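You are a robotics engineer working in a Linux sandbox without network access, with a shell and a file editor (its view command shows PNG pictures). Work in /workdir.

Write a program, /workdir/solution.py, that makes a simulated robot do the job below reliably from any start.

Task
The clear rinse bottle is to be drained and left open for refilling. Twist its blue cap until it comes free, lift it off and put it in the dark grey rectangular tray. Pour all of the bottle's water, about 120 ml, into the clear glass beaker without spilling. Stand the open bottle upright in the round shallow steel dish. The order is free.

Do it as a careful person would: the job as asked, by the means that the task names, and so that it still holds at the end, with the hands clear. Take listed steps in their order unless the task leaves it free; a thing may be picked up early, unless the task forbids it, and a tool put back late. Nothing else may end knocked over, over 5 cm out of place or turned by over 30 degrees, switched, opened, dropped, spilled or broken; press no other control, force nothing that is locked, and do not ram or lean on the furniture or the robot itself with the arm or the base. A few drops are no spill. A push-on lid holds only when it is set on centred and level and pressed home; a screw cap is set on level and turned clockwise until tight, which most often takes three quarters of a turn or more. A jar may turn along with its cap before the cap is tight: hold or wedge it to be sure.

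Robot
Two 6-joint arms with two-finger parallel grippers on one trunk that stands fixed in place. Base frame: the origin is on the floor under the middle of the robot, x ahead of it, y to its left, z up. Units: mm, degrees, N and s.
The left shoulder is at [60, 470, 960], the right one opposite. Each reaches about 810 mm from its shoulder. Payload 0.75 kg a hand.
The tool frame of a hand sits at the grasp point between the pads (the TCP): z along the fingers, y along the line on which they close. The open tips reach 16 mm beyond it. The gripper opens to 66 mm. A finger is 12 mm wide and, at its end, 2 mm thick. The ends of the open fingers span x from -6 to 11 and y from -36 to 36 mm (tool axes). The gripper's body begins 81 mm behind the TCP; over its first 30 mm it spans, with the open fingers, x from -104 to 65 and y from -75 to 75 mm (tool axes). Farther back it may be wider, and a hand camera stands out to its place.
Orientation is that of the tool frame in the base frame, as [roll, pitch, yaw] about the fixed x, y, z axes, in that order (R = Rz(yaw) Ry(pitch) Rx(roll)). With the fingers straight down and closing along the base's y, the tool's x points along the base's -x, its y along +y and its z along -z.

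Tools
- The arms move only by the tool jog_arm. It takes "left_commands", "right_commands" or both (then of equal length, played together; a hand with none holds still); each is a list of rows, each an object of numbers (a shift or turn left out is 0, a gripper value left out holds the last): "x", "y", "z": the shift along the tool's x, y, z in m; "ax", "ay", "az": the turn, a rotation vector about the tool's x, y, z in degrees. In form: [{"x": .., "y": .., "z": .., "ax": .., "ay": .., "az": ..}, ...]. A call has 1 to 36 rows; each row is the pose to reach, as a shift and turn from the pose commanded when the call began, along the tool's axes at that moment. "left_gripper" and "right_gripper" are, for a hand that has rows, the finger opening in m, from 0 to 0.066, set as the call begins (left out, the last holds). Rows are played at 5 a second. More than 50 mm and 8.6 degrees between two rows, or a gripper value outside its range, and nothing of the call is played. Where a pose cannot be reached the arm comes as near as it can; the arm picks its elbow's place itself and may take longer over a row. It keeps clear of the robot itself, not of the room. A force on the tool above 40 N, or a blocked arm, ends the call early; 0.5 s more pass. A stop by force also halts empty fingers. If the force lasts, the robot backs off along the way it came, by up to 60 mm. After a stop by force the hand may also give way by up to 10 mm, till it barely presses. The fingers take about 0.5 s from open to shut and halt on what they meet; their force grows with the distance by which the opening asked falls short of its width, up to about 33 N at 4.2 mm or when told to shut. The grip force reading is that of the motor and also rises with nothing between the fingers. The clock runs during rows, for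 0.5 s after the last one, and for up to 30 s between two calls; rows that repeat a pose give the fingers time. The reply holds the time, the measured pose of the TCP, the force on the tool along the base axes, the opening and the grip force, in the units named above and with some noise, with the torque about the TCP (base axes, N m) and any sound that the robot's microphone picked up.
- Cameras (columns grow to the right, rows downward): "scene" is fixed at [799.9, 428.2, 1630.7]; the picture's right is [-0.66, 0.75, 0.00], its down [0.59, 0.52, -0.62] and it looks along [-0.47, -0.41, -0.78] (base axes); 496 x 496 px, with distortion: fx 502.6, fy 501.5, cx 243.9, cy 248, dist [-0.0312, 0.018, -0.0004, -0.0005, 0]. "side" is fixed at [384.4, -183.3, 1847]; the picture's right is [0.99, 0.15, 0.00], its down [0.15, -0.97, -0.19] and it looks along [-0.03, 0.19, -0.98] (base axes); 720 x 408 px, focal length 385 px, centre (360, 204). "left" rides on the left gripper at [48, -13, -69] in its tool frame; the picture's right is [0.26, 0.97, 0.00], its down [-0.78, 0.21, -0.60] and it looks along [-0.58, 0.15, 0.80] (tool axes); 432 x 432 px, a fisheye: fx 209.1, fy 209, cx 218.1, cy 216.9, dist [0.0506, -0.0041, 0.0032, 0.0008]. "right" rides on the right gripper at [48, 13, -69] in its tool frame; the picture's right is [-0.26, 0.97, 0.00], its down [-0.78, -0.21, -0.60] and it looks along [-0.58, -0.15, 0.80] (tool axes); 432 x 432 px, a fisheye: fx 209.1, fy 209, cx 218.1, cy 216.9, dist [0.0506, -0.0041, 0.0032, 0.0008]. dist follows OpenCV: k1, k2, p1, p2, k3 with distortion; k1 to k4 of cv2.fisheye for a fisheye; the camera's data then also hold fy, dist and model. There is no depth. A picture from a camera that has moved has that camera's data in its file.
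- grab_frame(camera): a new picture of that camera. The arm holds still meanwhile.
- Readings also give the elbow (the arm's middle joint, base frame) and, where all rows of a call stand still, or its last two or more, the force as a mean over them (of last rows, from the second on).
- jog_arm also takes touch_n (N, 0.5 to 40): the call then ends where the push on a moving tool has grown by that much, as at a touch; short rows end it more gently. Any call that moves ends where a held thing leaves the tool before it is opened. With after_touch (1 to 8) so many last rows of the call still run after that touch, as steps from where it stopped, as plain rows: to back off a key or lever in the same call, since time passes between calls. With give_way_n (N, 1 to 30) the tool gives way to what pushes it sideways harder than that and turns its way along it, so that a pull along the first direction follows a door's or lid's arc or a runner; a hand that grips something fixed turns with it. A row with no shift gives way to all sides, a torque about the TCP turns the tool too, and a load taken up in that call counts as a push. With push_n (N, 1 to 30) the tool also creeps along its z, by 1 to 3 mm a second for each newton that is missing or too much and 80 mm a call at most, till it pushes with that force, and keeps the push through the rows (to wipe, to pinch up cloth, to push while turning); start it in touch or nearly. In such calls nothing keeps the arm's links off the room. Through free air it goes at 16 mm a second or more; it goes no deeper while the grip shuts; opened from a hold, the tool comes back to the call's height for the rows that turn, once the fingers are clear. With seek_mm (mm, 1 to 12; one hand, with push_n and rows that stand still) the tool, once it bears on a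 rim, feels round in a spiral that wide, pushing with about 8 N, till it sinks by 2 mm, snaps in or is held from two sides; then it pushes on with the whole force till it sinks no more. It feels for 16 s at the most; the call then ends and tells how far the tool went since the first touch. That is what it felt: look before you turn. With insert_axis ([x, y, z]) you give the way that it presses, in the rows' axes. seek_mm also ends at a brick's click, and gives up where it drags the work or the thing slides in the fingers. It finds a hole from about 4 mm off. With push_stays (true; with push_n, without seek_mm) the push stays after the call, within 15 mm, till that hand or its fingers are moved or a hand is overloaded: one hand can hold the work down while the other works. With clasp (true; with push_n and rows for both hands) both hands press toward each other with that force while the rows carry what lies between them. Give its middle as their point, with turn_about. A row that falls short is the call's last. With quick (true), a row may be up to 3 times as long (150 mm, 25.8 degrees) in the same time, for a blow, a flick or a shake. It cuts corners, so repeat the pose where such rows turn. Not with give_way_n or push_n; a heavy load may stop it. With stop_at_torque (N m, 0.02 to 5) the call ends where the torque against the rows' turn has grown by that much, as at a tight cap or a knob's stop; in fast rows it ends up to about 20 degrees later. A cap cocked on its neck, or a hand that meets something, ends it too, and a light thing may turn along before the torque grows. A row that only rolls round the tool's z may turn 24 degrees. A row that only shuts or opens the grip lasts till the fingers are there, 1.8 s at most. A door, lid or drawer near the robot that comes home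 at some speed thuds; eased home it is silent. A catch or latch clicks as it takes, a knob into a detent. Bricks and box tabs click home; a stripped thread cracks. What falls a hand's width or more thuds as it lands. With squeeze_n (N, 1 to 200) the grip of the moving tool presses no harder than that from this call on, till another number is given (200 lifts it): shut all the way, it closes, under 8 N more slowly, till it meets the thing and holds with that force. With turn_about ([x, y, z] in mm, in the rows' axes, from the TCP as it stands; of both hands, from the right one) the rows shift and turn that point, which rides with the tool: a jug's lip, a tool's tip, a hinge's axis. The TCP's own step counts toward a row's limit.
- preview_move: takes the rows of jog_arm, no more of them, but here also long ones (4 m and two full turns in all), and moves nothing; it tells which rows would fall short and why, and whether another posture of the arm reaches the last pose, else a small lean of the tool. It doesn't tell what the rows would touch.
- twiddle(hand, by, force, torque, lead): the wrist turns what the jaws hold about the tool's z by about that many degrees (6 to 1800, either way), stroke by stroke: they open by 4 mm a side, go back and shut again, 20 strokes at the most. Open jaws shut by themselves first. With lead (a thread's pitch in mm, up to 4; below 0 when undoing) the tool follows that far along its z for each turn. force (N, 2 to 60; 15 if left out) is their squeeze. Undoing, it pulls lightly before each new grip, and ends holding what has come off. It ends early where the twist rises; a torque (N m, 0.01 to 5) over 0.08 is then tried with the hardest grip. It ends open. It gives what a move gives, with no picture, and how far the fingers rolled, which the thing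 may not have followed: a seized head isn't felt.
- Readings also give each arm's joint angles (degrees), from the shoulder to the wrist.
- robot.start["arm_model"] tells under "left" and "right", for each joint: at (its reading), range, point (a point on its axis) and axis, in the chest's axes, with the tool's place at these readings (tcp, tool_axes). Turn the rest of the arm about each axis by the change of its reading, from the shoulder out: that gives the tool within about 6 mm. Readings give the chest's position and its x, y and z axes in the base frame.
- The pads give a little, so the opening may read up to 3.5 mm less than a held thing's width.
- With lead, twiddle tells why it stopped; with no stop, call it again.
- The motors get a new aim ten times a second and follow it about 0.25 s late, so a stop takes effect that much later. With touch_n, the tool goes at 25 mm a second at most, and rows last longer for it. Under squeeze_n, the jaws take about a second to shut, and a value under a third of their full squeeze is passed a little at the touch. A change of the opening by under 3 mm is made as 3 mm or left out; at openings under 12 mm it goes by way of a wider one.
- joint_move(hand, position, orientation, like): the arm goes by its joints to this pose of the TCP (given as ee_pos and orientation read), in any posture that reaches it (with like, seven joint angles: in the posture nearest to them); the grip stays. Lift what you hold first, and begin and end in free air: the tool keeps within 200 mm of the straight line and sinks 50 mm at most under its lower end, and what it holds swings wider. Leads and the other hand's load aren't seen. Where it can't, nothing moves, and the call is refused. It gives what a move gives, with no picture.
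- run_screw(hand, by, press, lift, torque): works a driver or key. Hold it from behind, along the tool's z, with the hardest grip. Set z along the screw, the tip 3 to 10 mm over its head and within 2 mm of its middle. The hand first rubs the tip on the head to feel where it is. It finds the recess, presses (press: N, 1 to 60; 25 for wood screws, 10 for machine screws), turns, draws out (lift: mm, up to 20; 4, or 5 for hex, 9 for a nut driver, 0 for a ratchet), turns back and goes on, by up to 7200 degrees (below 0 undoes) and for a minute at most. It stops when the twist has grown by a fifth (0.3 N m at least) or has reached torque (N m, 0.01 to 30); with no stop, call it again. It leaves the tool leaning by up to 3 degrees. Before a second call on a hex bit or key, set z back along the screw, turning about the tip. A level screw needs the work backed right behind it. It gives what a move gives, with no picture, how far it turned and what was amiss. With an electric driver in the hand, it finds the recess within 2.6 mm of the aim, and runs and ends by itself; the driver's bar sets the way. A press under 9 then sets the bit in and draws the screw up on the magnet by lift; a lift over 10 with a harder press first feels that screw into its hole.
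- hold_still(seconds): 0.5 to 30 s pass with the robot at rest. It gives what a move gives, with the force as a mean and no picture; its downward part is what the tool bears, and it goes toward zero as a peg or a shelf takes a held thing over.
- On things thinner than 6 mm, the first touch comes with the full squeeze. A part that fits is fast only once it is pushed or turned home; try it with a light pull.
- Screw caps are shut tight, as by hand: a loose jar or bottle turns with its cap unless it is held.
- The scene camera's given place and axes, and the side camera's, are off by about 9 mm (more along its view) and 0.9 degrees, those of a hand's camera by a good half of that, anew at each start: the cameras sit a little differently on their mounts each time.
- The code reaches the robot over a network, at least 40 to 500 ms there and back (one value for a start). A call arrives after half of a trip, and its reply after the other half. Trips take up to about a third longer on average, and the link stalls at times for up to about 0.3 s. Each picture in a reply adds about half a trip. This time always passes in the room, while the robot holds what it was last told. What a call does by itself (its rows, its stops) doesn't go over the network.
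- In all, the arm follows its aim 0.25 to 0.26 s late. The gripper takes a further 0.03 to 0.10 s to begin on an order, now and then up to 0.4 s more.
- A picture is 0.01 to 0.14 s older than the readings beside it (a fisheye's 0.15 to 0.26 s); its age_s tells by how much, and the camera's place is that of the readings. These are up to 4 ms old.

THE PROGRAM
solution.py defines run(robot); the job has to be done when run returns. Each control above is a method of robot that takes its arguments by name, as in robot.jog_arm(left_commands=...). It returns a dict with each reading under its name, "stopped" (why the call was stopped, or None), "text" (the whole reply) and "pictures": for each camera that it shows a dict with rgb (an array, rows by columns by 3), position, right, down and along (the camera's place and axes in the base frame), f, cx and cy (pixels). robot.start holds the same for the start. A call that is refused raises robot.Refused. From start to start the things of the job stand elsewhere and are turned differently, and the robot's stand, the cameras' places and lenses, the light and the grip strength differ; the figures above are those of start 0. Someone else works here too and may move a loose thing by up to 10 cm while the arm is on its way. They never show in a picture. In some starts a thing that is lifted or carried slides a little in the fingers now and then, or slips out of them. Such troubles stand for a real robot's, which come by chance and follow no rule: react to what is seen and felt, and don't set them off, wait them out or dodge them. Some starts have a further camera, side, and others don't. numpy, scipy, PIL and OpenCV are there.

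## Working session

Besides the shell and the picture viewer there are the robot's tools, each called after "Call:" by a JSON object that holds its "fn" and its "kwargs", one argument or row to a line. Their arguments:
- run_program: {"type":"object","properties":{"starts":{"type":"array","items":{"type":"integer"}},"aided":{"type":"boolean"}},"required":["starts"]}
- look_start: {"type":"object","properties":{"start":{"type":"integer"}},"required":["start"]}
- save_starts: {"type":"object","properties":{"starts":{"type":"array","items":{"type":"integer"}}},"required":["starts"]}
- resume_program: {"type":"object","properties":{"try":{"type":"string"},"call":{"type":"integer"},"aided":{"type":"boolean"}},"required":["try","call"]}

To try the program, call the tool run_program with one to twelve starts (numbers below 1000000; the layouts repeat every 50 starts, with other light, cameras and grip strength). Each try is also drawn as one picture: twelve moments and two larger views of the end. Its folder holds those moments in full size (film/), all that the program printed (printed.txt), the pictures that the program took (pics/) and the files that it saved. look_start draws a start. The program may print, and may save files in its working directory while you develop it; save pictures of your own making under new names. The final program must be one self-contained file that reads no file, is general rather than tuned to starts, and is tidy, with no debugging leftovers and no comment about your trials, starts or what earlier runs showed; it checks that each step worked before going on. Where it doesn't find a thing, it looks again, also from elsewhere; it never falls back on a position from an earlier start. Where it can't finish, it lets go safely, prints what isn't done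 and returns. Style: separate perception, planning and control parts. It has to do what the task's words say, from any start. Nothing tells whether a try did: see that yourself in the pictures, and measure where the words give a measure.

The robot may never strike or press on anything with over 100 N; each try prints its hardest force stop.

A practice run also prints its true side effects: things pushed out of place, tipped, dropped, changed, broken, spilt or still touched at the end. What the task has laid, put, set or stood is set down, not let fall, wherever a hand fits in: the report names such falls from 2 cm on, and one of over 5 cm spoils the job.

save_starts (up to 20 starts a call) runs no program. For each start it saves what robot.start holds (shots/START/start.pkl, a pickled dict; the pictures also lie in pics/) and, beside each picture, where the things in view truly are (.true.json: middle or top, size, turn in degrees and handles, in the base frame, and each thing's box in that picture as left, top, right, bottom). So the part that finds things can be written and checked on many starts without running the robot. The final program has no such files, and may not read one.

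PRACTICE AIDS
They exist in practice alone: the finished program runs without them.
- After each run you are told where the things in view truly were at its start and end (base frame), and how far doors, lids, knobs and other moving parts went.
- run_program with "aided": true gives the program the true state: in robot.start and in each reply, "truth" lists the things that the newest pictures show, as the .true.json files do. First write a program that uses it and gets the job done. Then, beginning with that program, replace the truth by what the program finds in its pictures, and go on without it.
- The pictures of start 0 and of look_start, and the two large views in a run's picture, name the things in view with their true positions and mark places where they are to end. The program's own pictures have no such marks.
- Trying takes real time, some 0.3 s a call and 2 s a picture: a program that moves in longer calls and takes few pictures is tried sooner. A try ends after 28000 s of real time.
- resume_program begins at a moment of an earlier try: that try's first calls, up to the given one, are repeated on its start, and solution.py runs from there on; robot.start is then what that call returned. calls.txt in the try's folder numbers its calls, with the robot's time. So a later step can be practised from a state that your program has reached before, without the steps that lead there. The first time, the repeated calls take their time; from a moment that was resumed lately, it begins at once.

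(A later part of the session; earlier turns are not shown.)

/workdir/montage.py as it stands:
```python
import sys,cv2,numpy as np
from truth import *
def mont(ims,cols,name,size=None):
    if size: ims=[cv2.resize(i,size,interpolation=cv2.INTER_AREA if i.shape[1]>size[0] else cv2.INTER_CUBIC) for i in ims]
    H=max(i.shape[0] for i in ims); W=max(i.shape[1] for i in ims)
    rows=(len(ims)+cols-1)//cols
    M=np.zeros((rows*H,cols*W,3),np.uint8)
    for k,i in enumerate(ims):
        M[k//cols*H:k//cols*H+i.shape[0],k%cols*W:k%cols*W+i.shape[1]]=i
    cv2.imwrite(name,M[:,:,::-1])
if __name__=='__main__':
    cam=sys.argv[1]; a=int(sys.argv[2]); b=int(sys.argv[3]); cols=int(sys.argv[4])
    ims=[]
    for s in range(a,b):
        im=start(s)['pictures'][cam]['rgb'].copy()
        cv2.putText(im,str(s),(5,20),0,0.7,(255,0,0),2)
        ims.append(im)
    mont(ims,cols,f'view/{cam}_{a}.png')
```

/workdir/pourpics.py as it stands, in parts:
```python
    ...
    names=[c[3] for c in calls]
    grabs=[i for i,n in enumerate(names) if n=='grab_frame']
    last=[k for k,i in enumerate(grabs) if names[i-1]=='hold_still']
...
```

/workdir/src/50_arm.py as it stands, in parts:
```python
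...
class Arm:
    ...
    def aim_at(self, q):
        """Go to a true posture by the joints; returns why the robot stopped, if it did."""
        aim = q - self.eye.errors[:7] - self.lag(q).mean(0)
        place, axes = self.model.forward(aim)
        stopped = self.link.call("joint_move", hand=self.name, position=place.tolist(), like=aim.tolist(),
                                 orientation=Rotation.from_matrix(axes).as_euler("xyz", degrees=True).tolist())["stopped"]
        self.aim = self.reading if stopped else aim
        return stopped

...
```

Call:
{"fn": "run_program", "kwargs": {
  "starts": [145,146,147,148,149,180,181,182,183,184,185,187]
}}

```text
start 145: the program ran to its end; ended at 306 s after 119 calls; force stops 0; side effects: none; picture: runs/041_start145/film.png
truly, at the start (base frame, mm): lab bottle middle [418.0, 71.0, 848.0], turned 138.0 degrees; cap middle [418.0, 71.0, 909.0], turned 138.0 degrees; cap tray top [329.0, -316.0, 784.0], turned -111.0 degrees; lab beaker middle [313.0, -95.0, 827.0], turned -34.0 degrees; nut dish top [324.0, 234.0, 794.0], turned -178.0 degrees; steel parts dish middle [324.0, 234.0, 801.0], turned -178.0 degrees; cap tray middle [329.0, -316.0, 792.0], turned -111.0 degrees; felt wiping block middle [540.0, 190.0, 789.0], turned -80.0 degrees; suspension bush middle [550.0, 310.0, 800.0], turned -90.0 degrees; suspension bush middle [550.0, 375.0, 800.0], turned -90.0 degrees; index card middle [560.0, -80.0, 781.0], turned -87.0 degrees; left bench drawer middle [379.0, 300.0, 673.0], slid to 0.0 (shut 0.0, open 340.0); nut driver middle [530.0, -300.0, 795.0], turned -82.0 degrees
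truly, at the end (base frame, mm): lab bottle middle [327.0, 225.0, 862.0], turned 117.0 degrees; cap middle [330.0, -314.0, 797.0], turned 129.0 degrees; cap tray top [329.0, -316.0, 784.0], turned -111.0 degrees; lab beaker middle [313.0, -95.0, 827.0], turned -34.0 degrees; nut dish top [324.0, 234.0, 794.0], turned -178.0 degrees; steel parts dish middle [324.0, 234.0, 801.0], turned -178.0 degrees; cap tray middle [329.0, -316.0, 792.0], turned -111.0 degrees; nut driver middle [530.0, -300.0, 795.0], turned -82.0 degrees; felt wiping block middle [540.0, 190.0, 789.0], turned -80.0 degrees; suspension bush middle [550.0, 310.0, 800.0], turned -90.0 degrees; suspension bush middle [550.0, 375.0, 800.0], turned -90.0 degrees; left bench drawer middle [379.0, 300.0, 673.0], slid to 0.0 (shut 0.0, open 340.0); torch middle [660.0, -300.0, 802.0], turned -96.0 degrees; suspension bush middle [550.0, 440.0, 800.0], turned -90.0 degrees; scan button middle [560.0, -595.0, 819.0], slid to -0.0 (shut 0.0, open 3.0); barcode scanner middle [560.0, -570.0, 798.0], turned -90.0 degrees
truly, parts that move: left bench drawer slides from 0 (shut) to 340 (open) mm: 0 at the start, 0 to 0 on the way, 0 at the end; scan button slides from 0 (shut) to 3 (open) mm: -0 at the start, -0 to -0 on the way, -0 at the end; right bench drawer slides from 0 (shut) to 340 (open) mm: 0 at the start, 0 to 0 on the way, 0 at the end; press lever turns from 0 (shut) to 110 (open) degrees: -0 at the start, -0 to -0 on the way, -0 at the end; parts scale tare button slides from 0 (shut) to 2 (open) mm: -0 at the start, -0 to -0 on the way, -0 at the end
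Done: the cap is in the tray, the water in the beaker and the open bottle in the dish.

start 146: the program ran to its end; ended at 292 s after 118 calls; force stops 0; side effects: none; picture: runs/041_start146/film.png
truly, at the start (base frame, mm): lab bottle middle [319.0, 47.0, 848.0], turned 108.0 degrees; cap middle [319.0, 47.0, 909.0], turned 108.0 degrees; cap tray top [345.0, -377.0, 784.0], turned -13.0 degrees; lab beaker middle [342.0, -87.0, 827.0], turned -8.0 degrees; nut dish top [309.0, 241.0, 794.0], turned -106.0 degrees; steel parts dish middle [309.0, 241.0, 801.0], turned -106.0 degrees; cap tray middle [345.0, -377.0, 792.0], turned -13.0 degrees; felt wiping block middle [540.0, 190.0, 789.0], turned -80.0 degrees; index card middle [560.0, -80.0, 781.0], turned -87.0 degrees; nut driver middle [530.0, -300.0, 795.0], turned -82.0 degrees; suspension bush middle [550.0, 310.0, 800.0], turned -90.0 degrees
truly, at the end (base frame, mm): lab bottle middle [313.0, 232.0, 862.0], turned 88.0 degrees; cap middle [344.0, -376.0, 797.0], turned 93.0 degrees; cap tray top [345.0, -377.0, 784.0], turned -13.0 degrees; lab beaker middle [342.0, -87.0, 827.0], turned -8.0 degrees; nut dish top [309.0, 241.0, 794.0], turned -106.0 degrees; steel parts dish middle [309.0, 241.0, 801.0], turned -106.0 degrees; cap tray middle [345.0, -377.0, 792.0], turned -13.0 degrees; nut driver middle [530.0, -300.0, 795.0], turned -82.0 degrees; felt wiping block middle [540.0, 190.0, 789.0], turned -80.0 degrees; suspension bush middle [550.0, 310.0, 800.0], turned -90.0 degrees; suspension bush middle [550.0, 375.0, 800.0], turned -90.0 degrees; left bench drawer middle [379.0, 300.0, 673.0], slid to 0.0 (shut 0.0, open 340.0); torch middle [660.0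, -300.0, 802.0], turned -96.0 degrees; suspension bush middle [550.0, 440.0, 800.0], turned -90.0 degrees; barcode scanner middle [560.0, -570.0, 798.0], turned -90.0 degrees; index card middle [560.0, -80.0, 781.0], turned -87.0 degrees
truly, parts that move: right bench drawer slides from 0 (shut) to 340 (open) mm: 0 at the start, 0 to 0 on the way, 0 at the end; parts scale tare button slides from 0 (shut) to 2 (open) mm: -0 at the start, -0 to -0 on the way, -0 at the end; left bench drawer slides from 0 (shut) to 340 (open) mm: 0 at the start, 0 to 0 on the way, 0 at the end; press lever turns from 0 (shut) to 110 (open) degrees: -0 at the start, -0 to -0 on the way, -0 at the end; scan button slides from 0 (shut) to 3 (open) mm: -0 at the start, -0 to -0 on the way, -0 at the end
Done: the cap is in the tray, the water in the beaker and the open bottle in the dish.

start 147: the program ran to its end; ended at 324 s after 127 calls; force stops 0; side effects: none; picture: runs/041_start147/film.png
truly, at the start (base frame, mm): lab bottle middle [299.0, 131.0, 848.0], turned -174.0 degrees; cap middle [299.0, 131.0, 909.0], turned -174.0 degrees; cap tray top [359.0, -380.0, 784.0], turned 80.0 degrees; lab beaker middle [463.0, 46.0, 827.0], turned -92.0 degrees; nut dish top [358.0, 279.0, 794.0], turned -112.0 degrees; steel parts dish middle [358.0, 279.0, 801.0], turned -112.0 degrees; index card middle [560.0, -30.0, 781.0], turned -87.0 degrees; felt wiping block middle [540.0, 240.0, 789.0], turned -80.0 degrees; nut driver middle [530.0, -250.0, 795.0], turned -82.0 degrees; cap tray middle [359.0, -380.0, 792.0], turned 80.0 degrees; suspension bush middle [550.0, 360.0, 800.0], turned -90.0 degrees
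truly, at the end (base frame, mm): lab bottle middle [362.0, 274.0, 862.0], turned -128.0 degrees; cap middle [362.0, -381.0, 797.0], turned 169.0 degrees; cap tray top [359.0, -380.0, 784.0], turned 80.0 degrees; lab beaker middle [463.0, 46.0, 827.0], turned -92.0 degrees; nut dish top [358.0, 279.0, 794.0], turned -112.0 degrees; steel parts dish middle [358.0, 279.0, 801.0], turned -112.0 degrees; cap tray middle [359.0, -380.0, 792.0], turned 80.0 degrees; felt wiping block middle [540.0, 240.0, 789.0], turned -80.0 degrees; suspension bush middle [550.0, 360.0, 800.0], turned -90.0 degrees; nut driver middle [530.0, -250.0, 795.0], turned -82.0 degrees; suspension bush middle [550.0, 425.0, 800.0], turned -90.0 degrees; scan button middle [560.0, -545.0, 819.0], slid to -0.0 (shut 0.0, open 3.0); suspension bush middle [550.0, 490.0, 800.0], turned -90.0 degrees; left bench drawer middle [379.0, 350.0, 673.0], slid to 0.0 (shut 0.0, open 340.0); barcode scanner middle [560.0, -519.0, 798.0], turned -90.0 degrees; torch middle [660.0, -250.0, 802.0], turned -96.0 degrees
truly, parts that move: right bench drawer slides from 0 (shut) to 340 (open) mm: 0 at the start, 0 to 0 on the way, 0 at the end; scan button slides from 0 (shut) to 3 (open) mm: -0 at the start, -0 to -0 on the way, -0 at the end; parts scale tare button slides from 0 (shut) to 2 (open) mm: -0 at the start, -0 to -0 on the way, -0 at the end; left bench drawer slides from 0 (shut) to 340 (open) mm: 0 at the start, 0 to 0 on the way, 0 at the end; press lever turns from 0 (shut) to 110 (open) degrees: -0 at the start, -0 to -0 on the way, -0 at the end
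Done: the cap is in the tray, the water in the beaker and the open bottle in the dish.

start 148: the program ran to its end; ended at 289 s after 126 calls; force stops 0; side effects: none; picture: runs/041_start148/film.png
truly, at the start (base frame, mm): lab bottle middle [455.0, 139.0, 848.0], turned -105.0 degrees; cap middle [455.0, 139.0, 909.0], turned -105.0 degrees; cap tray top [333.0, -275.0, 784.0], turned -103.0 degrees; lab beaker middle [415.0, 25.0, 827.0], turned 46.0 degrees; nut dish top [437.0, 302.0, 794.0], turned 32.0 degrees; steel parts dish middle [437.0, 302.0, 801.0], turned 32.0 degrees; felt wiping block middle [590.0, 290.0, 789.0], turned -80.0 degrees; cap tray middle [333.0, -275.0, 792.0], turned -103.0 degrees; suspension bush middle [600.0, 410.0, 800.0], turned -90.0 degrees; suspension bush middle [600.0, 475.0, 800.0], turned -90.0 degrees; left bench drawer middle [429.0, 400.0, 673.0], slid to 0.0 (shut 0.0, open 340.0); nut driver middle [580.0, -200.0, 795.0], turned -82.0 degrees; suspension bush middle [600.0, 540.0, 800.0], turned -90.0 degrees
truly, at the end (base frame, mm): lab bottle middle [436.0, 301.0, 862.0], turned -93.0 degrees; cap middle [335.0, -275.0, 797.0], turned -118.0 degrees; cap tray top [333.0, -275.0, 784.0], turned -103.0 degrees; lab beaker middle [415.0, 25.0, 827.0], turned 46.0 degrees; nut dish top [437.0, 302.0, 794.0], turned 32.0 degrees; steel parts dish middle [437.0, 302.0, 801.0], turned 32.0 degrees; felt wiping block middle [590.0, 290.0, 789.0], turned -80.0 degrees; cap tray middle [333.0, -275.0, 792.0], turned -103.0 degrees; suspension bush middle [600.0, 410.0, 800.0], turned -90.0 degrees; suspension bush middle [600.0, 475.0, 800.0], turned -90.0 degrees; nut driver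 middle [580.0, -200.0, 795.0], turned -82.0 degrees; suspension bush middle [600.0, 540.0, 800.0], turned -90.0 degrees; scan button middle [610.0, -495.0, 819.0], slid to -0.0 (shut 0.0, open 3.0); left bench drawer middle [429.0, 400.0, 673.0], slid to 0.0 (shut 0.0, open 340.0); barcode scanner middle [610.0, -469.0, 798.0], turned -90.0 degrees; parts scale tare button middle [744.0, 405.0, 799.0], slid to -0.0 (shut 0.0, open 2.0)
truly, parts that move: left bench drawer slides from 0 (shut) to 340 (open) mm: 0 at the start, 0 to 0 on the way, 0 at the end; right bench drawer slides from 0 (shut) to 340 (open) mm: 0 at the start, 0 to 0 on the way, 0 at the end; scan button slides from 0 (shut) to 3 (open) mm: -0 at the start, -0 to -0 on the way, -0 at the end; parts scale tare button slides from 0 (shut) to 2 (open) mm: -0 at the start, -0 to -0 on the way, -0 at the end
Done: the cap is in the tray, the water in the beaker and the open bottle in the dish.

start 149: the program ran to its end; ended at 305 s after 123 calls; force stops 0; side effects: none; picture: runs/041_start149/film.png
truly, at the start (base frame, mm): lab bottle middle [345.0, 61.0, 848.0], turned -42.0 degrees; cap middle [345.0, 61.0, 909.0], turned -42.0 degrees; cap tray top [319.0, -219.0, 784.0], turned -11.0 degrees; lab beaker middle [277.0, -63.0, 827.0], turned 5.0 degrees; nut dish top [292.0, 268.0, 794.0], turned 161.0 degrees; steel parts dish middle [292.0, 268.0, 801.0], turned 161.0 degrees; cap tray middle [319.0, -219.0, 792.0], turned -11.0 degrees; felt wiping block middle [540.0, 290.0, 789.0], turned -80.0 degrees; suspension bush middle [550.0, 410.0, 800.0], turned -90.0 degrees; nut driver middle [530.0, -200.0, 795.0], turned -82.0 degrees; index card middle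 [560.0, 20.0, 781.0], turned -87.0 degrees; suspension bush middle [550.0, 475.0, 800.0], turned -90.0 degrees; right bench drawer middle [379.0, -200.0, 673.0], slid to 0.0 (shut 0.0, open 340.0); left bench drawer middle [379.0, 400.0, 673.0], slid to 0.0 (shut 0.0, open 340.0)
truly, at the end (base frame, mm): lab bottle middle [298.0, 259.0, 862.0], turned -78.0 degrees; cap middle [320.0, -216.0, 797.0], turned -31.0 degrees; cap tray top [319.0, -219.0, 784.0], turned -11.0 degrees; lab beaker middle [277.0, -63.0, 827.0], turned 5.0 degrees; nut dish top [292.0, 268.0, 794.0], turned 161.0 degrees; steel parts dish middle [292.0, 268.0, 801.0], turned 161.0 degrees; cap tray middle [319.0, -219.0, 792.0], turned -11.0 degrees; nut driver middle [530.0, -200.0, 795.0], turned -82.0 degrees; scan button middle [560.0, -495.0, 819.0], slid to -0.0 (shut 0.0, open 3.0); felt wiping block middle [540.0, 290.0, 789.0], turned -80.0 degrees; barcode scanner middle [560.0, -470.0, 798.0], turned -90.0 degrees; suspension bush middle [550.0, 410.0, 800.0], turned -90.0 degrees; torch middle [660.0, -200.0, 802.0], turned -96.0 degrees; left bench drawer middle [379.0, 400.0, 673.0], slid to 0.0 (shut 0.0, open 340.0); suspension bush middle [550.0, 475.0, 800.0], turned -90.0 degrees; right bench drawer middle [379.0, -200.0, 673.0], slid to 0.0 (shut 0.0, open 340.0)
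truly, parts that move: right bench drawer slides from 0 (shut) to 340 (open) mm: 0 at the start, 0 to 0 on the way, 0 at the end; left bench drawer slides from 0 (shut) to 340 (open) mm: 0 at the start, 0 to 0 on the way, 0 at the end; scan button slides from 0 (shut) to 3 (open) mm: -0 at the start, -0 to -0 on the way, -0 at the end
Done: the cap is in the tray, the water in the beaker and the open bottle in the dish.

start 180: the program ran to its end; ended at 288 s after 124 calls; force stops 0; side effects: spilled 109 ml or g; something was spilt; picture: runs/041_start180/film.png
truly, at the start (base frame, mm): lab bottle middle [375.0, 143.0, 848.0], turned 135.0 degrees; cap middle [375.0, 143.0, 909.0], turned 135.0 degrees; cap tray top [399.0, -370.0, 784.0], turned -48.0 degrees; lab beaker middle [431.0, -59.0, 827.0], turned 151.0 degrees; nut dish top [378.0, 296.0, 794.0], turned 5.0 degrees; steel parts dish middle [378.0, 296.0, 801.0], turned 5.0 degrees; cap tray middle [399.0, -370.0, 792.0], turned -48.0 degrees; felt wiping block middle [590.0, 240.0, 789.0], turned -80.0 degrees
truly, at the end (base frame, mm): lab bottle middle [375.0, 301.0, 862.0], turned 128.0 degrees; cap middle [397.0, -368.0, 797.0], turned 110.0 degrees; cap tray top [399.0, -370.0, 784.0], turned -48.0 degrees; lab beaker middle [432.0, -98.0, 827.0], turned 141.0 degrees; nut dish top [378.0, 296.0, 794.0], turned 5.0 degrees; steel parts dish middle [378.0, 296.0, 801.0], turned 5.0 degrees; cap tray middle [399.0, -370.0, 792.0], turned -48.0 degrees; suspension bush middle [600.0, 360.0, 800.0], turned -90.0 degrees; felt wiping block middle [590.0, 240.0, 789.0], turned -80.0 degrees; suspension bush middle [600.0, 425.0, 800.0], turned -90.0 degrees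; nut driver middle [580.0, -250.0, 795.0], turned -82.0 degrees; suspension bush middle [600.0, 490.0, 800.0], turned -90.0 degrees; left bench drawer middle [429.0, 350.0, 673.0], slid to 0.0 (shut 0.0, open 340.0); scan button middle [610.0, -545.0, 819.0], slid to -0.0 (shut 0.0, open 3.0); barcode scanner middle [610.0, -520.0, 798.0], turned -90.0 degrees; right bench drawer middle [429.0, -250.0, 673.0], slid to 0.0 (shut 0.0, open 340.0)
truly, parts that move: scan button slides from 0 (shut) to 3 (open) mm: -0 at the start, -0 to -0 on the way, -0 at the end; right bench drawer slides from 0 (shut) to 340 (open) mm: 0 at the start, 0 to 0 on the way, 0 at the end; left bench drawer slides from 0 (shut) to 340 (open) mm: 0 at the start, 0 to 0 on the way, 0 at the end; parts scale tare button slides from 0 (shut) to 2 (open) mm: -0 at the start, -0 to -0 on the way, -0 at the end
Done: the cap is in the tray, the water in the beaker and the open bottle in the dish.

start 181: the program ran to its end; ended at 284 s after 126 calls; force stops 0; side effects: none; picture: runs/041_start181/film.png
truly, at the start (base frame, mm): lab bottle middle [378.0, 135.0, 848.0], turned 120.0 degrees; cap middle [378.0, 135.0, 909.0], turned 120.0 degrees; cap tray top [408.0, -326.0, 784.0], turned 83.0 degrees; lab beaker middle [425.0, -8.0, 827.0], turned -59.0 degrees; nut dish top [442.0, 276.0, 794.0], turned 4.0 degrees; steel parts dish middle [442.0, 276.0, 801.0], turned 4.0 degrees; cap tray middle [408.0, -326.0, 792.0], turned 83.0 degrees
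truly, at the end (base frame, mm): lab bottle middle [441.0, 278.0, 862.0], turned 140.0 degrees; cap middle [407.0, -326.0, 797.0], turned 99.0 degrees; cap tray top [408.0, -326.0, 784.0], turned 83.0 degrees; lab beaker middle [425.0, -8.0, 827.0], turned -59.0 degrees; nut dish top [442.0, 276.0, 794.0], turned 4.0 degrees; steel parts dish middle [442.0, 276.0, 801.0], turned 4.0 degrees; cap tray middle [408.0, -326.0, 792.0], turned 83.0 degrees; felt wiping block middle [640.0, 290.0, 789.0], turned -80.0 degrees; suspension bush middle [650.0, 410.0, 800.0], turned -90.0 degrees; suspension bush middle [650.0, 475.0, 800.0], turned -90.0 degrees; nut driver middle [630.0, -200.0, 795.0], turned -82.0 degrees; left bench drawer middle [479.0, 400.0, 673.0], slid to 0.0 (shut 0.0, open 340.0); scan button middle [660.0, -495.0, 819.0], slid to -0.0 (shut 0.0, open 3.0); suspension bush middle [650.0, 540.0, 800.0], turned -90.0 degrees; barcode scanner middle [660.0, -469.0, 798.0], turned -90.0 degrees; index card middle [660.0, 20.0, 781.0], turned -87.0 degrees
truly, parts that move: right bench drawer slides from 0 (shut) to 340 (open) mm: 0 at the start, 0 to 0 on the way, 0 at the end; left bench drawer slides from 0 (shut) to 340 (open) mm: 0 at the start, 0 to 0 on the way, 0 at the end; scan button slides from 0 (shut) to 3 (open) mm: -0 at the start, -0 to -0 on the way, -0 at the end
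Done: the cap is in the tray, the water in the beaker and the open bottle in the dish.

start 182: the program ran to its end; ended at 280 s after 121 calls; force stops 0; side effects: none; picture: runs/041_start182/film.png
truly, at the start (base frame, mm): lab bottle middle [465.0, 56.0, 848.0], turned 101.0 degrees; cap middle [465.0, 56.0, 909.0], turned 101.0 degrees; cap tray top [390.0, -432.0, 784.0], turned -29.0 degrees; lab beaker middle [340.0, -22.0, 827.0], turned -101.0 degrees; nut dish top [385.0, 286.0, 794.0], turned 176.0 degrees; steel parts dish middle [385.0, 286.0, 801.0], turned 176.0 degrees; felt wiping block middle [590.0, 240.0, 789.0], turned -80.0 degrees; suspension bush middle [600.0, 360.0, 800.0], turned -90.0 degrees; nut driver middle [580.0, -250.0, 795.0], turned -82.0 degrees
truly, at the end (base frame, mm): lab bottle middle [390.0, 276.0, 862.0], turned 90.0 degrees; cap middle [387.0, -420.0, 797.0], turned 52.0 degrees; cap tray top [391.0, -431.0, 784.0], turned -29.0 degrees; lab beaker middle [340.0, -22.0, 827.0], turned -101.0 degrees; nut dish top [385.0, 286.0, 794.0], turned 176.0 degrees; steel parts dish middle [385.0, 286.0, 801.0], turned 176.0 degrees; cap tray middle [391.0, -431.0, 792.0], turned -29.0 degrees; felt wiping block middle [590.0, 240.0, 789.0], turned -80.0 degrees; suspension bush middle [600.0, 360.0, 800.0], turned -90.0 degrees; nut driver middle [580.0, -250.0, 795.0], turned -82.0 degrees; suspension bush middle [600.0, 425.0, 800.0], turned -90.0 degrees; left bench drawer middle [429.0, 350.0, 673.0], slid to 0.0 (shut 0.0, open 340.0); suspension bush middle [600.0, 490.0, 800.0], turned -90.0 degrees; scan button middle [610.0, -545.0, 819.0], slid to -0.0 (shut 0.0, open 3.0);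 barcode scanner middle [610.0, -520.0, 798.0], turned -90.0 degrees; right bench drawer middle [429.0, -250.0, 673.0], slid to 0.0 (shut 0.0, open 340.0)
truly, parts that move: scan button slides from 0 (shut) to 3 (open) mm: -0 at the start, -0 to -0 on the way, -0 at the end; right bench drawer slides from 0 (shut) to 340 (open) mm: 0 at the start, 0 to 0 on the way, 0 at the end; left bench drawer slides from 0 (shut) to 340 (open) mm: 0 at the start, 0 to 0 on the way, 0 at the end; parts scale tare button slides from 0 (shut) to 2 (open) mm: -0 at the start, -0 to -0 on the way, -0 at the end
Done: the cap is in the tray, the water in the beaker and the open bottle in the dish.

start 183: the program ran to its end; ended at 316 s after 128 calls; force stops 0; side effects: none; picture: runs/041_start183/film.png
truly, at the start (base frame, mm): lab bottle middle [305.0, 11.0, 848.0], turned -117.0 degrees; cap middle [305.0, 11.0, 909.0], turned -117.0 degrees; cap tray top [336.0, -280.0, 784.0], turned 102.0 degrees; lab beaker middle [427.0, 27.0, 827.0], turned -64.0 degrees; nut dish top [287.0, 216.0, 794.0], turned 84.0 degrees; steel parts dish middle [287.0, 216.0, 801.0], turned 84.0 degrees; cap tray middle [336.0, -280.0, 792.0], turned 102.0 degrees; felt wiping block middle [540.0, 240.0, 789.0], turned -80.0 degrees; nut driver middle [530.0, -250.0, 795.0], turned -82.0 degrees
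truly, at the end (base frame, mm): lab bottle middle [291.0, 207.0, 862.0], turned -134.0 degrees; cap middle [338.0, -279.0, 797.0], turned -112.0 degrees; cap tray top [336.0, -280.0, 784.0], turned 102.0 degrees; lab beaker middle [427.0, 27.0, 827.0], turned -64.0 degrees; nut dish top [287.0, 216.0, 794.0], turned 84.0 degrees; steel parts dish middle [287.0, 216.0, 801.0], turned 84.0 degrees; cap tray middle [336.0, -280.0, 792.0], turned 102.0 degrees; nut driver middle [530.0, -250.0, 795.0], turned -82.0 degrees; felt wiping block middle [540.0, 240.0, 789.0], turned -80.0 degrees; scan button middle [560.0, -545.0, 819.0], slid to -0.0 (shut 0.0, open 3.0); suspension bush middle [550.0, 360.0, 800.0], turned -90.0 degrees; barcode scanner middle [560.0, -520.0, 798.0], turned -90.0 degrees; torch middle [660.0, -250.0, 802.0], turned -96.0 degrees; left bench drawer middle [379.0, 350.0, 673.0], slid to 0.0 (shut 0.0, open 340.0); suspension bush middle [550.0, 425.0, 800.0], turned -90.0 degrees; right bench drawer middle [379.0, -250.0, 673.0], slid to 0.0 (shut 0.0, open 340.0)
truly, parts that move: scan button slides from 0 (shut) to 3 (open) mm: -0 at the start, -0 to -0 on the way, -0 at the end; right bench drawer slides from 0 (shut) to 340 (open) mm: 0 at the start, 0 to 0 on the way, 0 at the end; parts scale tare button slides from 0 (shut) to 2 (open) mm: -0 at the start, -0 to -0 on the way, -0 at the end; left bench drawer slides from 0 (shut) to 340 (open) mm: 0 at the start, 0 to 0 on the way, 0 at the end
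Done: the cap is in the tray, the water in the beaker and the open bottle in the dish.

start 184: the program ran to its end; ended at 280 s after 125 calls; force stops 0; side effects: none; picture: runs/041_start184/film.png
truly, at the start (base frame, mm): lab bottle middle [437.0, 14.0, 848.0], turned 79.0 degrees; cap middle [437.0, 14.0, 909.0], turned 79.0 degrees; cap tray top [392.0, -343.0, 784.0], turned -77.0 degrees; lab beaker middle [308.0, -59.0, 827.0], turned 166.0 degrees; nut dish top [295.0, 157.0, 794.0], turned -169.0 degrees; steel parts dish middle [295.0, 157.0, 801.0], turned -169.0 degrees; cap tray middle [392.0, -343.0, 792.0], turned -77.0 degrees; nut driver middle [530.0, -250.0, 795.0], turned -82.0 degrees; index card middle [560.0, -30.0, 781.0], turned -87.0 degrees; felt wiping block middle [540.0, 240.0, 789.0], turned -80.0 degrees; right bench drawer middle [379.0, -250.0, 673.0], slid to 0.0 (shut 0.0, open 340.0)
truly, at the end (base frame, mm): lab bottle middle [295.0, 156.0, 862.0], turned 76.0 degrees; cap middle [392.0, -347.0, 797.0], turned 63.0 degrees; cap tray top [392.0, -343.0, 784.0], turned -77.0 degrees; lab beaker middle [308.0, -59.0, 827.0], turned 166.0 degrees; nut dish top [295.0, 157.0, 794.0], turned -169.0 degrees; steel parts dish middle [295.0, 157.0, 801.0], turned -169.0 degrees; cap tray middle [392.0, -343.0, 792.0], turned -77.0 degrees; nut driver middle [530.0, -250.0, 795.0], turned -82.0 degrees; felt wiping block middle [540.0, 240.0, 789.0], turned -80.0 degrees; scan button middle [560.0, -545.0, 819.0], slid to -0.0 (shut 0.0, open 3.0); barcode scanner middle [560.0, -519.0, 798.0], turned -90.0 degrees; torch middle [660.0, -250.0, 802.0], turned -96.0 degrees; suspension bush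 middle [550.0, 360.0, 800.0], turned -90.0 degrees; index card middle [560.0, -30.0, 781.0], turned -87.0 degrees; right bench drawer middle [379.0, -250.0, 673.0], slid to 0.0 (shut 0.0, open 340.0); left bench drawer middle [379.0, 350.0, 673.0], slid to 0.0 (shut 0.0, open 340.0)
truly, parts that move: right bench drawer slides from 0 (shut) to 340 (open) mm: 0 at the start, 0 to 0 on the way, 0 at the end; scan button slides from 0 (shut) to 3 (open) mm: -0 at the start, -0 to -0 on the way, -0 at the end; left bench drawer slides from 0 (shut) to 340 (open) mm: 0 at the start, 0 to 0 on the way, 0 at the end; parts scale tare button slides from 0 (shut) to 2 (open) mm: -0 at the start, -0 to -0 on the way, -0 at the end; press lever turns from 0 (shut) to 110 (open) degrees: -0 at the start, -0 to -0 on the way, -0 at the end
Done: the cap is in the tray, the water in the beaker and the open bottle in the dish.

start 185: the program ran to its end; ended at 286 s after 126 calls; force stops 0; side effects: none; picture: runs/041_start185/film.png
truly, at the start (base frame, mm): lab bottle middle [431.0, 74.0, 848.0], turned 39.0 degrees; cap middle [431.0, 74.0, 909.0], turned 39.0 degrees; cap tray top [381.0, -245.0, 784.0], turned -87.0 degrees; lab beaker middle [406.0, -45.0, 827.0], turned 45.0 degrees; nut dish top [484.0, 309.0, 794.0], turned -73.0 degrees; cap tray middle [381.0, -245.0, 792.0], turned -87.0 degrees; steel parts dish middle [484.0, 309.0, 801.0], turned -73.0 degrees; felt wiping block middle [640.0, 240.0, 789.0], turned -80.0 degrees
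truly, at the end (base frame, mm): lab bottle middle [486.0, 310.0, 862.0], turned 64.0 degrees; cap middle [381.0, -245.0, 797.0], turned 35.0 degrees; cap tray top [381.0, -245.0, 784.0], turned -87.0 degrees; lab beaker middle [406.0, -45.0, 827.0], turned 45.0 degrees; nut dish top [484.0, 309.0, 794.0], turned -73.0 degrees; steel parts dish middle [484.0, 309.0, 801.0], turned -73.0 degrees; cap tray middle [381.0, -245.0, 792.0], turned -87.0 degrees; suspension bush middle [650.0, 360.0, 800.0], turned -90.0 degrees; felt wiping block middle [640.0, 240.0, 789.0], turned -80.0 degrees; suspension bush middle [650.0, 425.0, 800.0], turned -90.0 degrees; suspension bush middle [650.0, 490.0, 800.0], turned -90.0 degrees; nut driver middle [630.0, -250.0, 795.0], turned -82.0 degrees; left bench drawer middle [479.0, 350.0, 673.0], slid to 0.0 (shut 0.0, open 340.0); scan button middle [660.0, -545.0, 819.0], slid to -0.0 (shut 0.0, open 3.0); right bench drawer middle [479.0, -250.0, 673.0], slid to 0.0 (shut 0.0, open 340.0)
truly, parts that move: scan button slides from 0 (shut) to 3 (open) mm: -0 at the start, -0 to -0 on the way, -0 at the end; right bench drawer slides from 0 (shut) to 340 (open) mm: 0 at the start, 0 to 0 on the way, 0 at the end; left bench drawer slides from 0 (shut) to 340 (open) mm: 0 at the start, 0 to 0 on the way, 0 at the end
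Done: the cap is in the tray, the water in the beaker and the open bottle in the dish.

start 187: the program ran to its end; ended at 276 s after 121 calls; force stops 0; side effects: none; picture: runs/041_start187/film.png
truly, at the start (base frame, mm): lab bottle middle [521.0, 43.0, 848.0], turned -153.0 degrees; cap middle [521.0, 43.0, 909.0], turned -153.0 degrees; cap tray top [387.0, -353.0, 784.0], turned 32.0 degrees; lab beaker middle [404.0, -44.0, 827.0], turned -53.0 degrees; nut dish top [383.0, 258.0, 794.0], turned 44.0 degrees; emergency stop button middle [664.0, 875.0, 1060.0], slid to 0.0 (shut 0.0, open 8.0); reset button middle [682.0, 860.0, 1150.0], slid to -0.0 (shut 0.0, open 4.0); cap tray middle [387.0, -353.0, 792.0], turned 32.0 degrees; call switch middle [679.0, 930.0, 975.0], turned to 0.0 degrees (shut 0.0, open 90.0); recall button middle [682.0, 930.0, 1150.0], slid to -0.0 (shut 0.0, open 4.0); mains switch middle [678.0, 985.0, 1060.0], turned to 90.0 degrees (shut 0.0, open 90.0); press ram middle [760.0, 650.0, 985.0], slid to -0.0 (shut 0.0, open 58.0)
truly, at the end (base frame, mm): lab bottle middle [377.0, 265.0, 862.0], turned -143.0 degrees; cap middle [388.0, -352.0, 797.0], turned -178.0 degrees; cap tray top [387.0, -353.0, 784.0], turned 32.0 degrees; lab beaker middle [404.0, -44.0, 827.0], turned -53.0 degrees; nut dish top [383.0, 258.0, 794.0], turned 44.0 degrees; steel parts dish middle [383.0, 258.0, 801.0], turned 44.0 degrees; cap tray middle [387.0, -353.0, 792.0], turned 32.0 degrees; felt wiping block middle [590.0, 240.0, 789.0], turned -80.0 degrees; suspension bush middle [600.0, 360.0, 800.0], turned -90.0 degrees; nut driver middle [580.0, -250.0, 795.0], turned -82.0 degrees; suspension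 bush middle [600.0, 425.0, 800.0], turned -90.0 degrees; left bench drawer middle [429.0, 350.0, 673.0], slid to 0.0 (shut 0.0, open 340.0); suspension bush middle [600.0, 490.0, 800.0], turned -90.0 degrees; scan button middle [610.0, -545.0, 819.0], slid to -0.0 (shut 0.0, open 3.0); barcode scanner middle [610.0, -520.0, 798.0], turned -90.0 degrees; right bench drawer middle [429.0, -250.0, 673.0], slid to 0.0 (shut 0.0, open 340.0)
truly, parts that move: emergency stop button slides from 0 (shut) to 8 (open) mm: 0 at the start, 0 to 0 on the way, 0 at the end; reset button slides from 0 (shut) to 4 (open) mm: -0 at the start, -0 to -0 on the way, -0 at the end; call switch turns from 0 (shut) to 90 (open) degrees: 0 at the start, 0 to 0 on the way, 0 at the end; recall button slides from 0 (shut) to 4 (open) mm: -0 at the start, -0 to -0 on the way, -0 at the end; mains switch turns from 0 (shut) to 90 (open) degrees: 90 at the start, 90 to 90 on the way, 90 at the end; press ram slides from 0 (shut) to 58 (open) mm: -0 at the start, -0 to -0 on the way, -0 at the end; scan button slides from 0 (shut) to 3 (open) mm: -0 at the start, -0 to -0 on the way, -0 at the end; right bench drawer slides from 0 (shut) to 340 (open) mm: 0 at the start, 0 to 0 on the way, 0 at the end
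Done: the cap is in the tray, the water in the beaker and the open bottle in the dish.
```

```bash
cd /workdir; cat runs/041_start180/calls.txt | tr '\n' ';' | sed 's/jog_arm/J/g; s/joint_move/M/g; s/grab_frame/PIC/g; s/ s / /g'; echo; ls runs/041_start180/pics | grep png | tr '\n' ' '; cat pourpics.py; cat lib.py | head -40
```

```text
1 2.3 J;2 4.5 J;3 6.0 M;4 7.2 M;5 7.3 PIC;6 17.0 M;7 17.1 PIC;8 17.6 PIC;9 20.6 M;10 20.6 PIC;11 22.2 M;12 23.6 M;13 23.7 PIC;14 26.3 M;15 26.4 PIC;16 28.7 M;17 28.8 PIC;18 30.8 M;19 31.9 M;20 32.0 PIC;21 35.2 M;22 37.6 J;23 37.7 PIC;24 40.5 J;25 42.1 J;26 43.6 J;27 43.7 PIC;28 46.5 J;29 46.6 PIC;30 49.4 J;31 49.5 PIC;32 53.5 J;33 54.9 J;34 59.1 J;35 64.6 J;36 66.5 M;37 66.6 PIC;38 68.9 J;39 68.9 PIC;40 70.9 J;41 72.4 J;42 73.6 J;43 76.2 J;44 77.8 J;45 80.6 J;46 82.0 J;47 86.0 J;48 87.4 J;49 91.4 J;50 92.8 J;51 96.8 J;52 98.2 J;53 102.2 J;54 103.5 J;55 107.8 J;56 109.2 J;57 113.2 J;58 114.6 J;59 118.6 J;60 120.0 J;61 124.0 J;62 125.3 J;63 129.3 J;64 130.7 J;65 134.8 J;66 136.1 J;67 140.1 J;68 141.3 J;69 145.3 J;70 146.7 J;71 150.7 J;72 153.3 J;73 155.7 J;74 158.7 J;75 165.6 J;76 165.6 PIC;77 168.8 J;78 168.8 PIC;79 172.7 J;80 174.3 J;81 175.9 J;82 177.3 J;83 179.7 J;84 179.7 PIC;85 184.6 J;86 185.5 M;87 185.6 PIC;88 187.6 M;89 192.3 J;90 196.6 J;91 198.5 M;92 198.5 PIC;93 203.2 J;94 203.2 PIC;95 206.1 J;96 206.2 PIC;97 209.3 J;98 215.2 J;99 220.1 J;100 224.8 J;101 228.4 hold_still;102 228.4 PIC;103 232.7 J;104 236.3 J;105 238.7 J;106 240.6 M;107 246.3 J;108 250.1 J;109 256.6 J;110 258.4 J;111 261.4 J;112 262.9 J;113 264.5 J;114 266.1 J;115 267.7 J;116 269.5 J;117 271.1 J;118 272.7 J;119 274.3 J;120 275.9 J;121 280.4 J;122 284.2 J;123 287.7 M;124 287.7 PIC;
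000_left.png 000_right.png 000_scene.png 000_side.png 006_left.png 009_left.png 010_right.png 012_left.png 016_right.png 018_right.png 021_right.png 024_left.png 028_left.png 033_left.png 036_left.png 038_left.png 047_right.png 049_right.png 100_right.png 102_right.png 109_right.png 113_right.png 119_right.png 121_right.png 123_right.png 131_right.png 157_left.png import sys,glob,cv2,json,numpy as np
from montage import mont
ims=[]
for d in sorted(glob.glob(f'runs/{sys.argv[1]}_start*')):
    calls=[l.split() for l in open(d+'/calls.txt') if l[0].isdigit()]
    names=[c[3] for c in calls]
    grabs=[i for i,n in enumerate(names) if n=='grab_frame']
    last=[k for k,i in enumerate(grabs) if names[i-1]=='hold_still']
    pics=[p for p in sorted(glob.glob(d+'/pics/*.png')) if '/000_' not in p]
    if not last or len(pics)!=len(grabs): print(d,'no pour picture',len(pics),len(grabs)); continue
    im=cv2.imread(pics[last[-1]])[...,::-1][20:240,110:350]
    im=cv2.resize(im,(330,302),interpolation=cv2.INTER_CUBIC).copy(); cv2.putText(im,f"{d.split('start')[1]} waits {len(last)}",(4,16),0,0.5,(255,0,0),2); ims.append(im)
mont(ims,4,'view/a.png')
import glob,pickle,time,sys
for f in sorted(glob.glob('/workdir/src/[01234]*.py')): exec(compile(open(f).read(),f,'exec'))
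from montage import mont
np.set_printoptions(precision=1,suppress=True,linewidth=200)
def rpy(r): return Rotation.from_euler('xyz',r,degrees=True).as_matrix()
def draw(im,s,col=(255,0,0),k=1):
    for c,_,_ in s.shape.edges(s.view,(s.view.origin-s.place)@s.axes):
        for p in (s.view.project(s.place+c@s.axes.T)+.5)*k-.5: cv2.circle(im,tuple(np.round(p*16).astype(int).clip(-9999,99999)),12,col,-1,cv2.LINE_AA,4)
def load(run): return pickle.load(open(glob.glob(f'/workdir/runs/{run}/shots.pkl')[0],'rb'))
def model(d,arm): return ArmModel(d['start']['arm_model'][arm],np.array(d['start']['chest position']))
def shotview(d,s):
    v=View(s['pic'])
    if 'origin' in s:
        v.origin,v.axes=s['origin'],s['axes']; c=s['cam']
        v.hide_fingers(*model(d,c).forward(np.array(s['read'][c+'_joint angles'])+s['errors'][:7]),s['read'][c+'_width'])
    return v
def crop(v,point,sights,w=110,k=3,text=''):
    im=cv2.resize(v.rgb,None,fx=k,fy=k,interpolation=cv2.INTER_CUBIC).copy()
    for s,col in sights: draw(im,s,col,k)
    x,y=((v.project(point)-w/2).clip(0,np.array(v.rgb.shape[1::-1])-w)*k).astype(int); im=im[y:y+w*k,x:x+w*k].copy()
    cv2.putText(im,text,(3,14),0,0.45,(255,255,0),1); return im
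def log(*a): print(*a[1:],end=' ')
```

View /workdir/runs/041_start180/film.png

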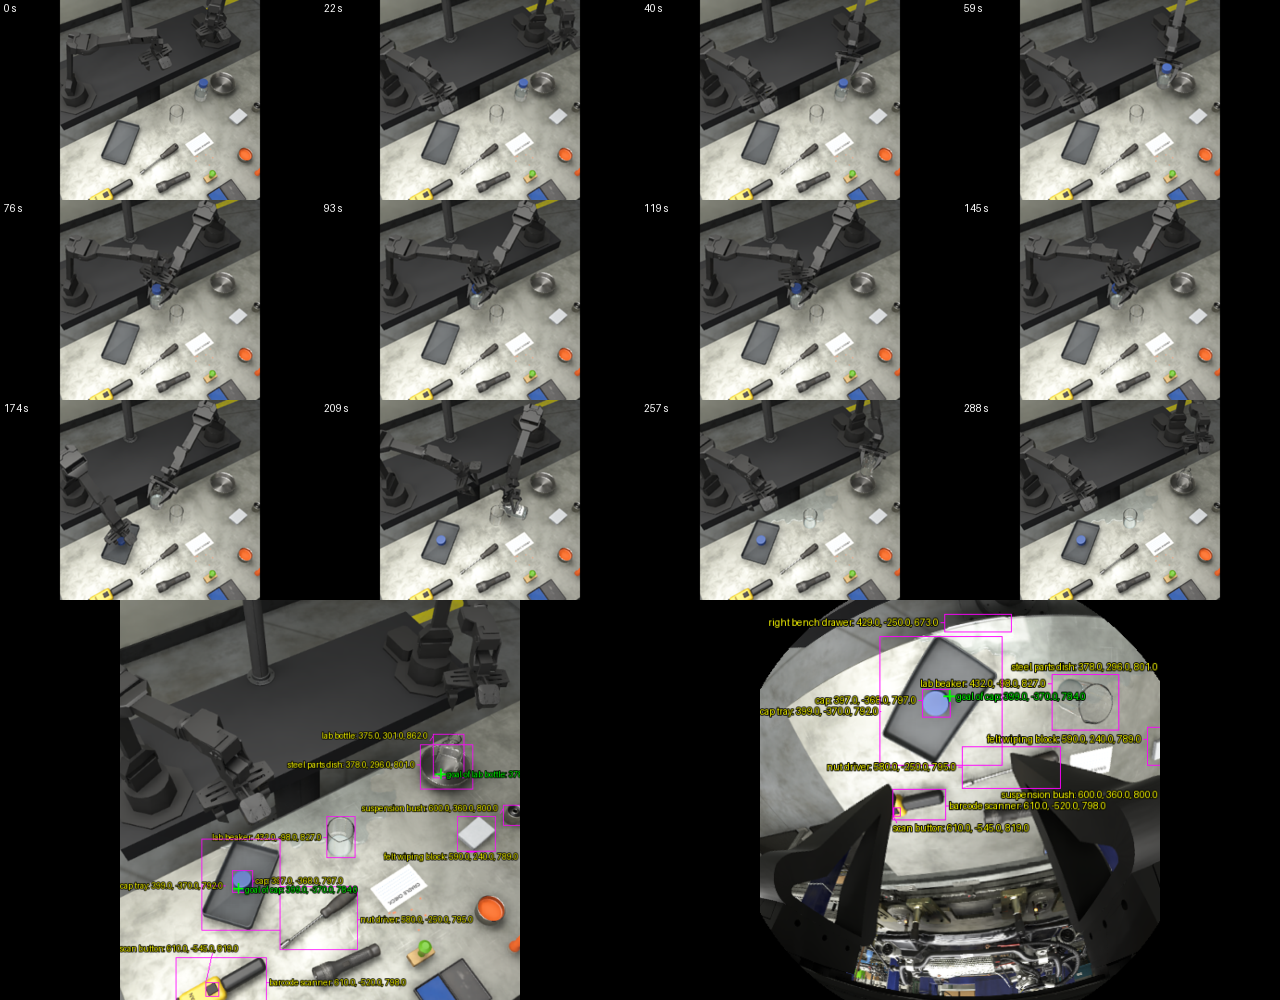

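```bash
cd /workdir; python3 - <<'EOF'
import cv2
from montage import mont
ims=[]
for n in ("119","121","123","131"):
    im=cv2.imread(f'runs/041_start180/pics/{n}_right.png')[...,::-1][20:260,100:360]
    im=cv2.resize(im,None,fx=2.3,fy=2.3,interpolation=cv2.INTER_CUBIC).copy(); cv2.putText(im,n,(4,16),0,0.6,(255,0,0),2); ims.append(im)
mont(ims,2,'view/a.png')
EOF
sed -n 95,201p src/40_plan.py
```

```text
def side_pose(place, heading, back, z):
    """Tool pose with the TCP `back` before a place and at height z, fingers almost level."""
    return at_height(place - level(heading) * back, z), tool_axes(heading, GRIP_DIP)


def grasp_pose(foot, heading):
    dip = np.radians(GRIP_DIP)
    return side_pose(foot, heading, -GRIP_DEPTH * np.cos(dip), foot[2] + GRIP_HEIGHT - GRIP_DEPTH * np.sin(dip))


def twisting_pose(holder, cap, axis, height):
    """Tool pose on the cap's axis, with the camera on the side away from the arm that holds the bottle."""
    R = swing_onto(UP, axis) @ tool_axes(holder.heading_to(cap) + 180, 90)
    return cap + axis * height - 2 * R[:, 0], R


def room_for_grasp(arm, place, heading, obstacles):
    """How far a hand round the bottle at `place` keeps from the obstacles (rim, radius); -inf if it cannot get there."""
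    p, R = grasp_pose(at_height(place, TABLE_Z), heading)
    if arm.solve(p, R) is None:
        return -np.inf
    points = p + HAND_CORNERS @ R.T
    room = np.maximum(points[:, 0] - PLATFORM_FRONT, points[:, 2] - PLATFORM_Z).min()
    for rim, radius in obstacles:
        room = min(room, np.maximum(np.hypot(*(points - rim)[:, :2].T) - radius, points[:, 2] - rim[2]).min())
    return room


def best_heading(arm, place, obstacles):
    """Heading for a hand round the bottle at `place`: clear of the obstacles and easy for the arm."""
    def cost(veer):
        heading = arm.heading_to(place) + veer
        p, R = grasp_pose(at_height(place, TABLE_Z), heading)
        cramped = 215 - gap(p - R[:, 2] * arm.model.hand, arm.model.shoulder)
        return 0.2 * abs(veer) + 3 * max(0, 16 - room_for_grasp(arm, place, heading, obstacles)) + 0.3 * max(0, cramped)

    return arm.heading_to(place) + min(range(-50, 51, 5), key=cost)


def roomy_spot(arm, place, obstacles):
    """The nearest place with room for the arm's grasp to which the bottle can go straight, low over the bench."""
    def clearance(p):
        return min([gap(p, rim) - radius for rim, radius in obstacles] + [BOTTLE_RADIUS + 8])

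    def cost(spot):
        squeezed = clearance(place) - min(map(clearance, np.linspace(place, spot, 12)))
        room = room_for_grasp(arm, spot, best_heading(arm, spot, obstacles), obstacles)
        return gap(spot, place) + 20 * max(0, 16 - room) + 100 * squeezed

    return min((np.array([x, y, CAP.z]) for x in SET_DOWN_XS for y in range(-80, 321, 40)), key=cost)


def pouring_postures(arm, hold, beaker):
    """A posture high over the beaker and one for each of ROLLS.

    The bottle rolls about the line from the wrist to its lip, so the wrist joints alone do the pouring and the
    lip stays put. Before the water comes, the shoulder holds the bottle's body clear of the rim.
    """
    lip = beaker - 14 * level(arm.heading_to(beaker) - 52) + UP * 26
    lever = UP * arm.model.hand + hold.mouth + LIP_RADIUS * unit(np.cross(UP, hold.axis))
    ahead = tool_axes(arm.heading_to(lip), 16)[:, 2]
    wrist, unrolled = lip - ahead * np.linalg.norm(lever), frame(ahead, UP) @ frame(lever, hold.axis).T
    body = np.vstack([hold.surface(), HAND_CORNERS])
    postures, q, lift = [], None, 0.0
    for roll in ROLLS[::-1]:
        R = turn(ahead, roll) @ unrolled
        p = wrist + R[:, 2] * arm.model.hand
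        q = arm.posture(p, R, q)
        points = p + body @ R.T
        beside = np.maximum(np.hypot(*(points - beaker)[:, :2].T) - BEAKER.radius - 11, 0)
        per_degree = np.radians(np.hypot(*(points - arm.model.shoulder)[:, :2].T))
        floor = np.maximum(beaker[2] + 12 - 2 * beside, TABLE_Z + 60)
        lift = max(lift, ((floor - points[:, 2]) / per_degree).max())
        postures.insert(0, q - SHOULDER * lift)
    return q - SHOULDER * ((CARRY_Z - points[:, 2]) / per_degree).max(), postures


def pouring_place(arm, beaker):
    """Where a beaker that stands too far from the pouring arm should go: if that will do, only as far as it may stay."""
    excess = gap(beaker, arm.model.shoulder) - POUR_REACH
    shift = excess + 15 if excess > BEAKER_LEEWAY - 8 else min(excess + 15, BEAKER_LEEWAY - 5)
    return beaker - shift * level(arm.heading_to(beaker))


def overhead_axes(arm, *places, along=None):
    """Tool axes, as steep as can be, with which the arm reaches these places and the air above them.

    With `along`, the fingers close across that heading.
    """
    heading = arm.heading_to(places[0])
    for dip in range(90, 49, -5):
        R = tool_axes(heading, dip, 0.0 if along is None else wrap(2 * (heading - along)) / 2)
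        if all(arm.solve(p + UP * up, R, least_bend=35.0) is not None for p in places for up in (-20, 90)):
            return R
    raise Trouble(f"the {arm.name} arm cannot reach {np.round(places[0])} from above")


def free_spot(obstacles, y):
    """A place on the bench, about at y, that is well clear of the obstacles (rim, radius)."""
    def cost(spot):
        return 0.1 * gap(spot, (SET_DOWN_XS[1], y)) - min([gap(spot, rim) - radius for rim, radius in obstacles] + [100])

    return min((np.array([x, y + aside, TABLE_Z]) for x in SET_DOWN_XS for aside in range(-150, 151, 30)), key=cost)


def lies_in_tray(cap, tray, axes):
    return bool(np.all(np.abs((cap - tray) @ axes)[:2] < TRAY.half[:2] - CAP.radius + 4))
```

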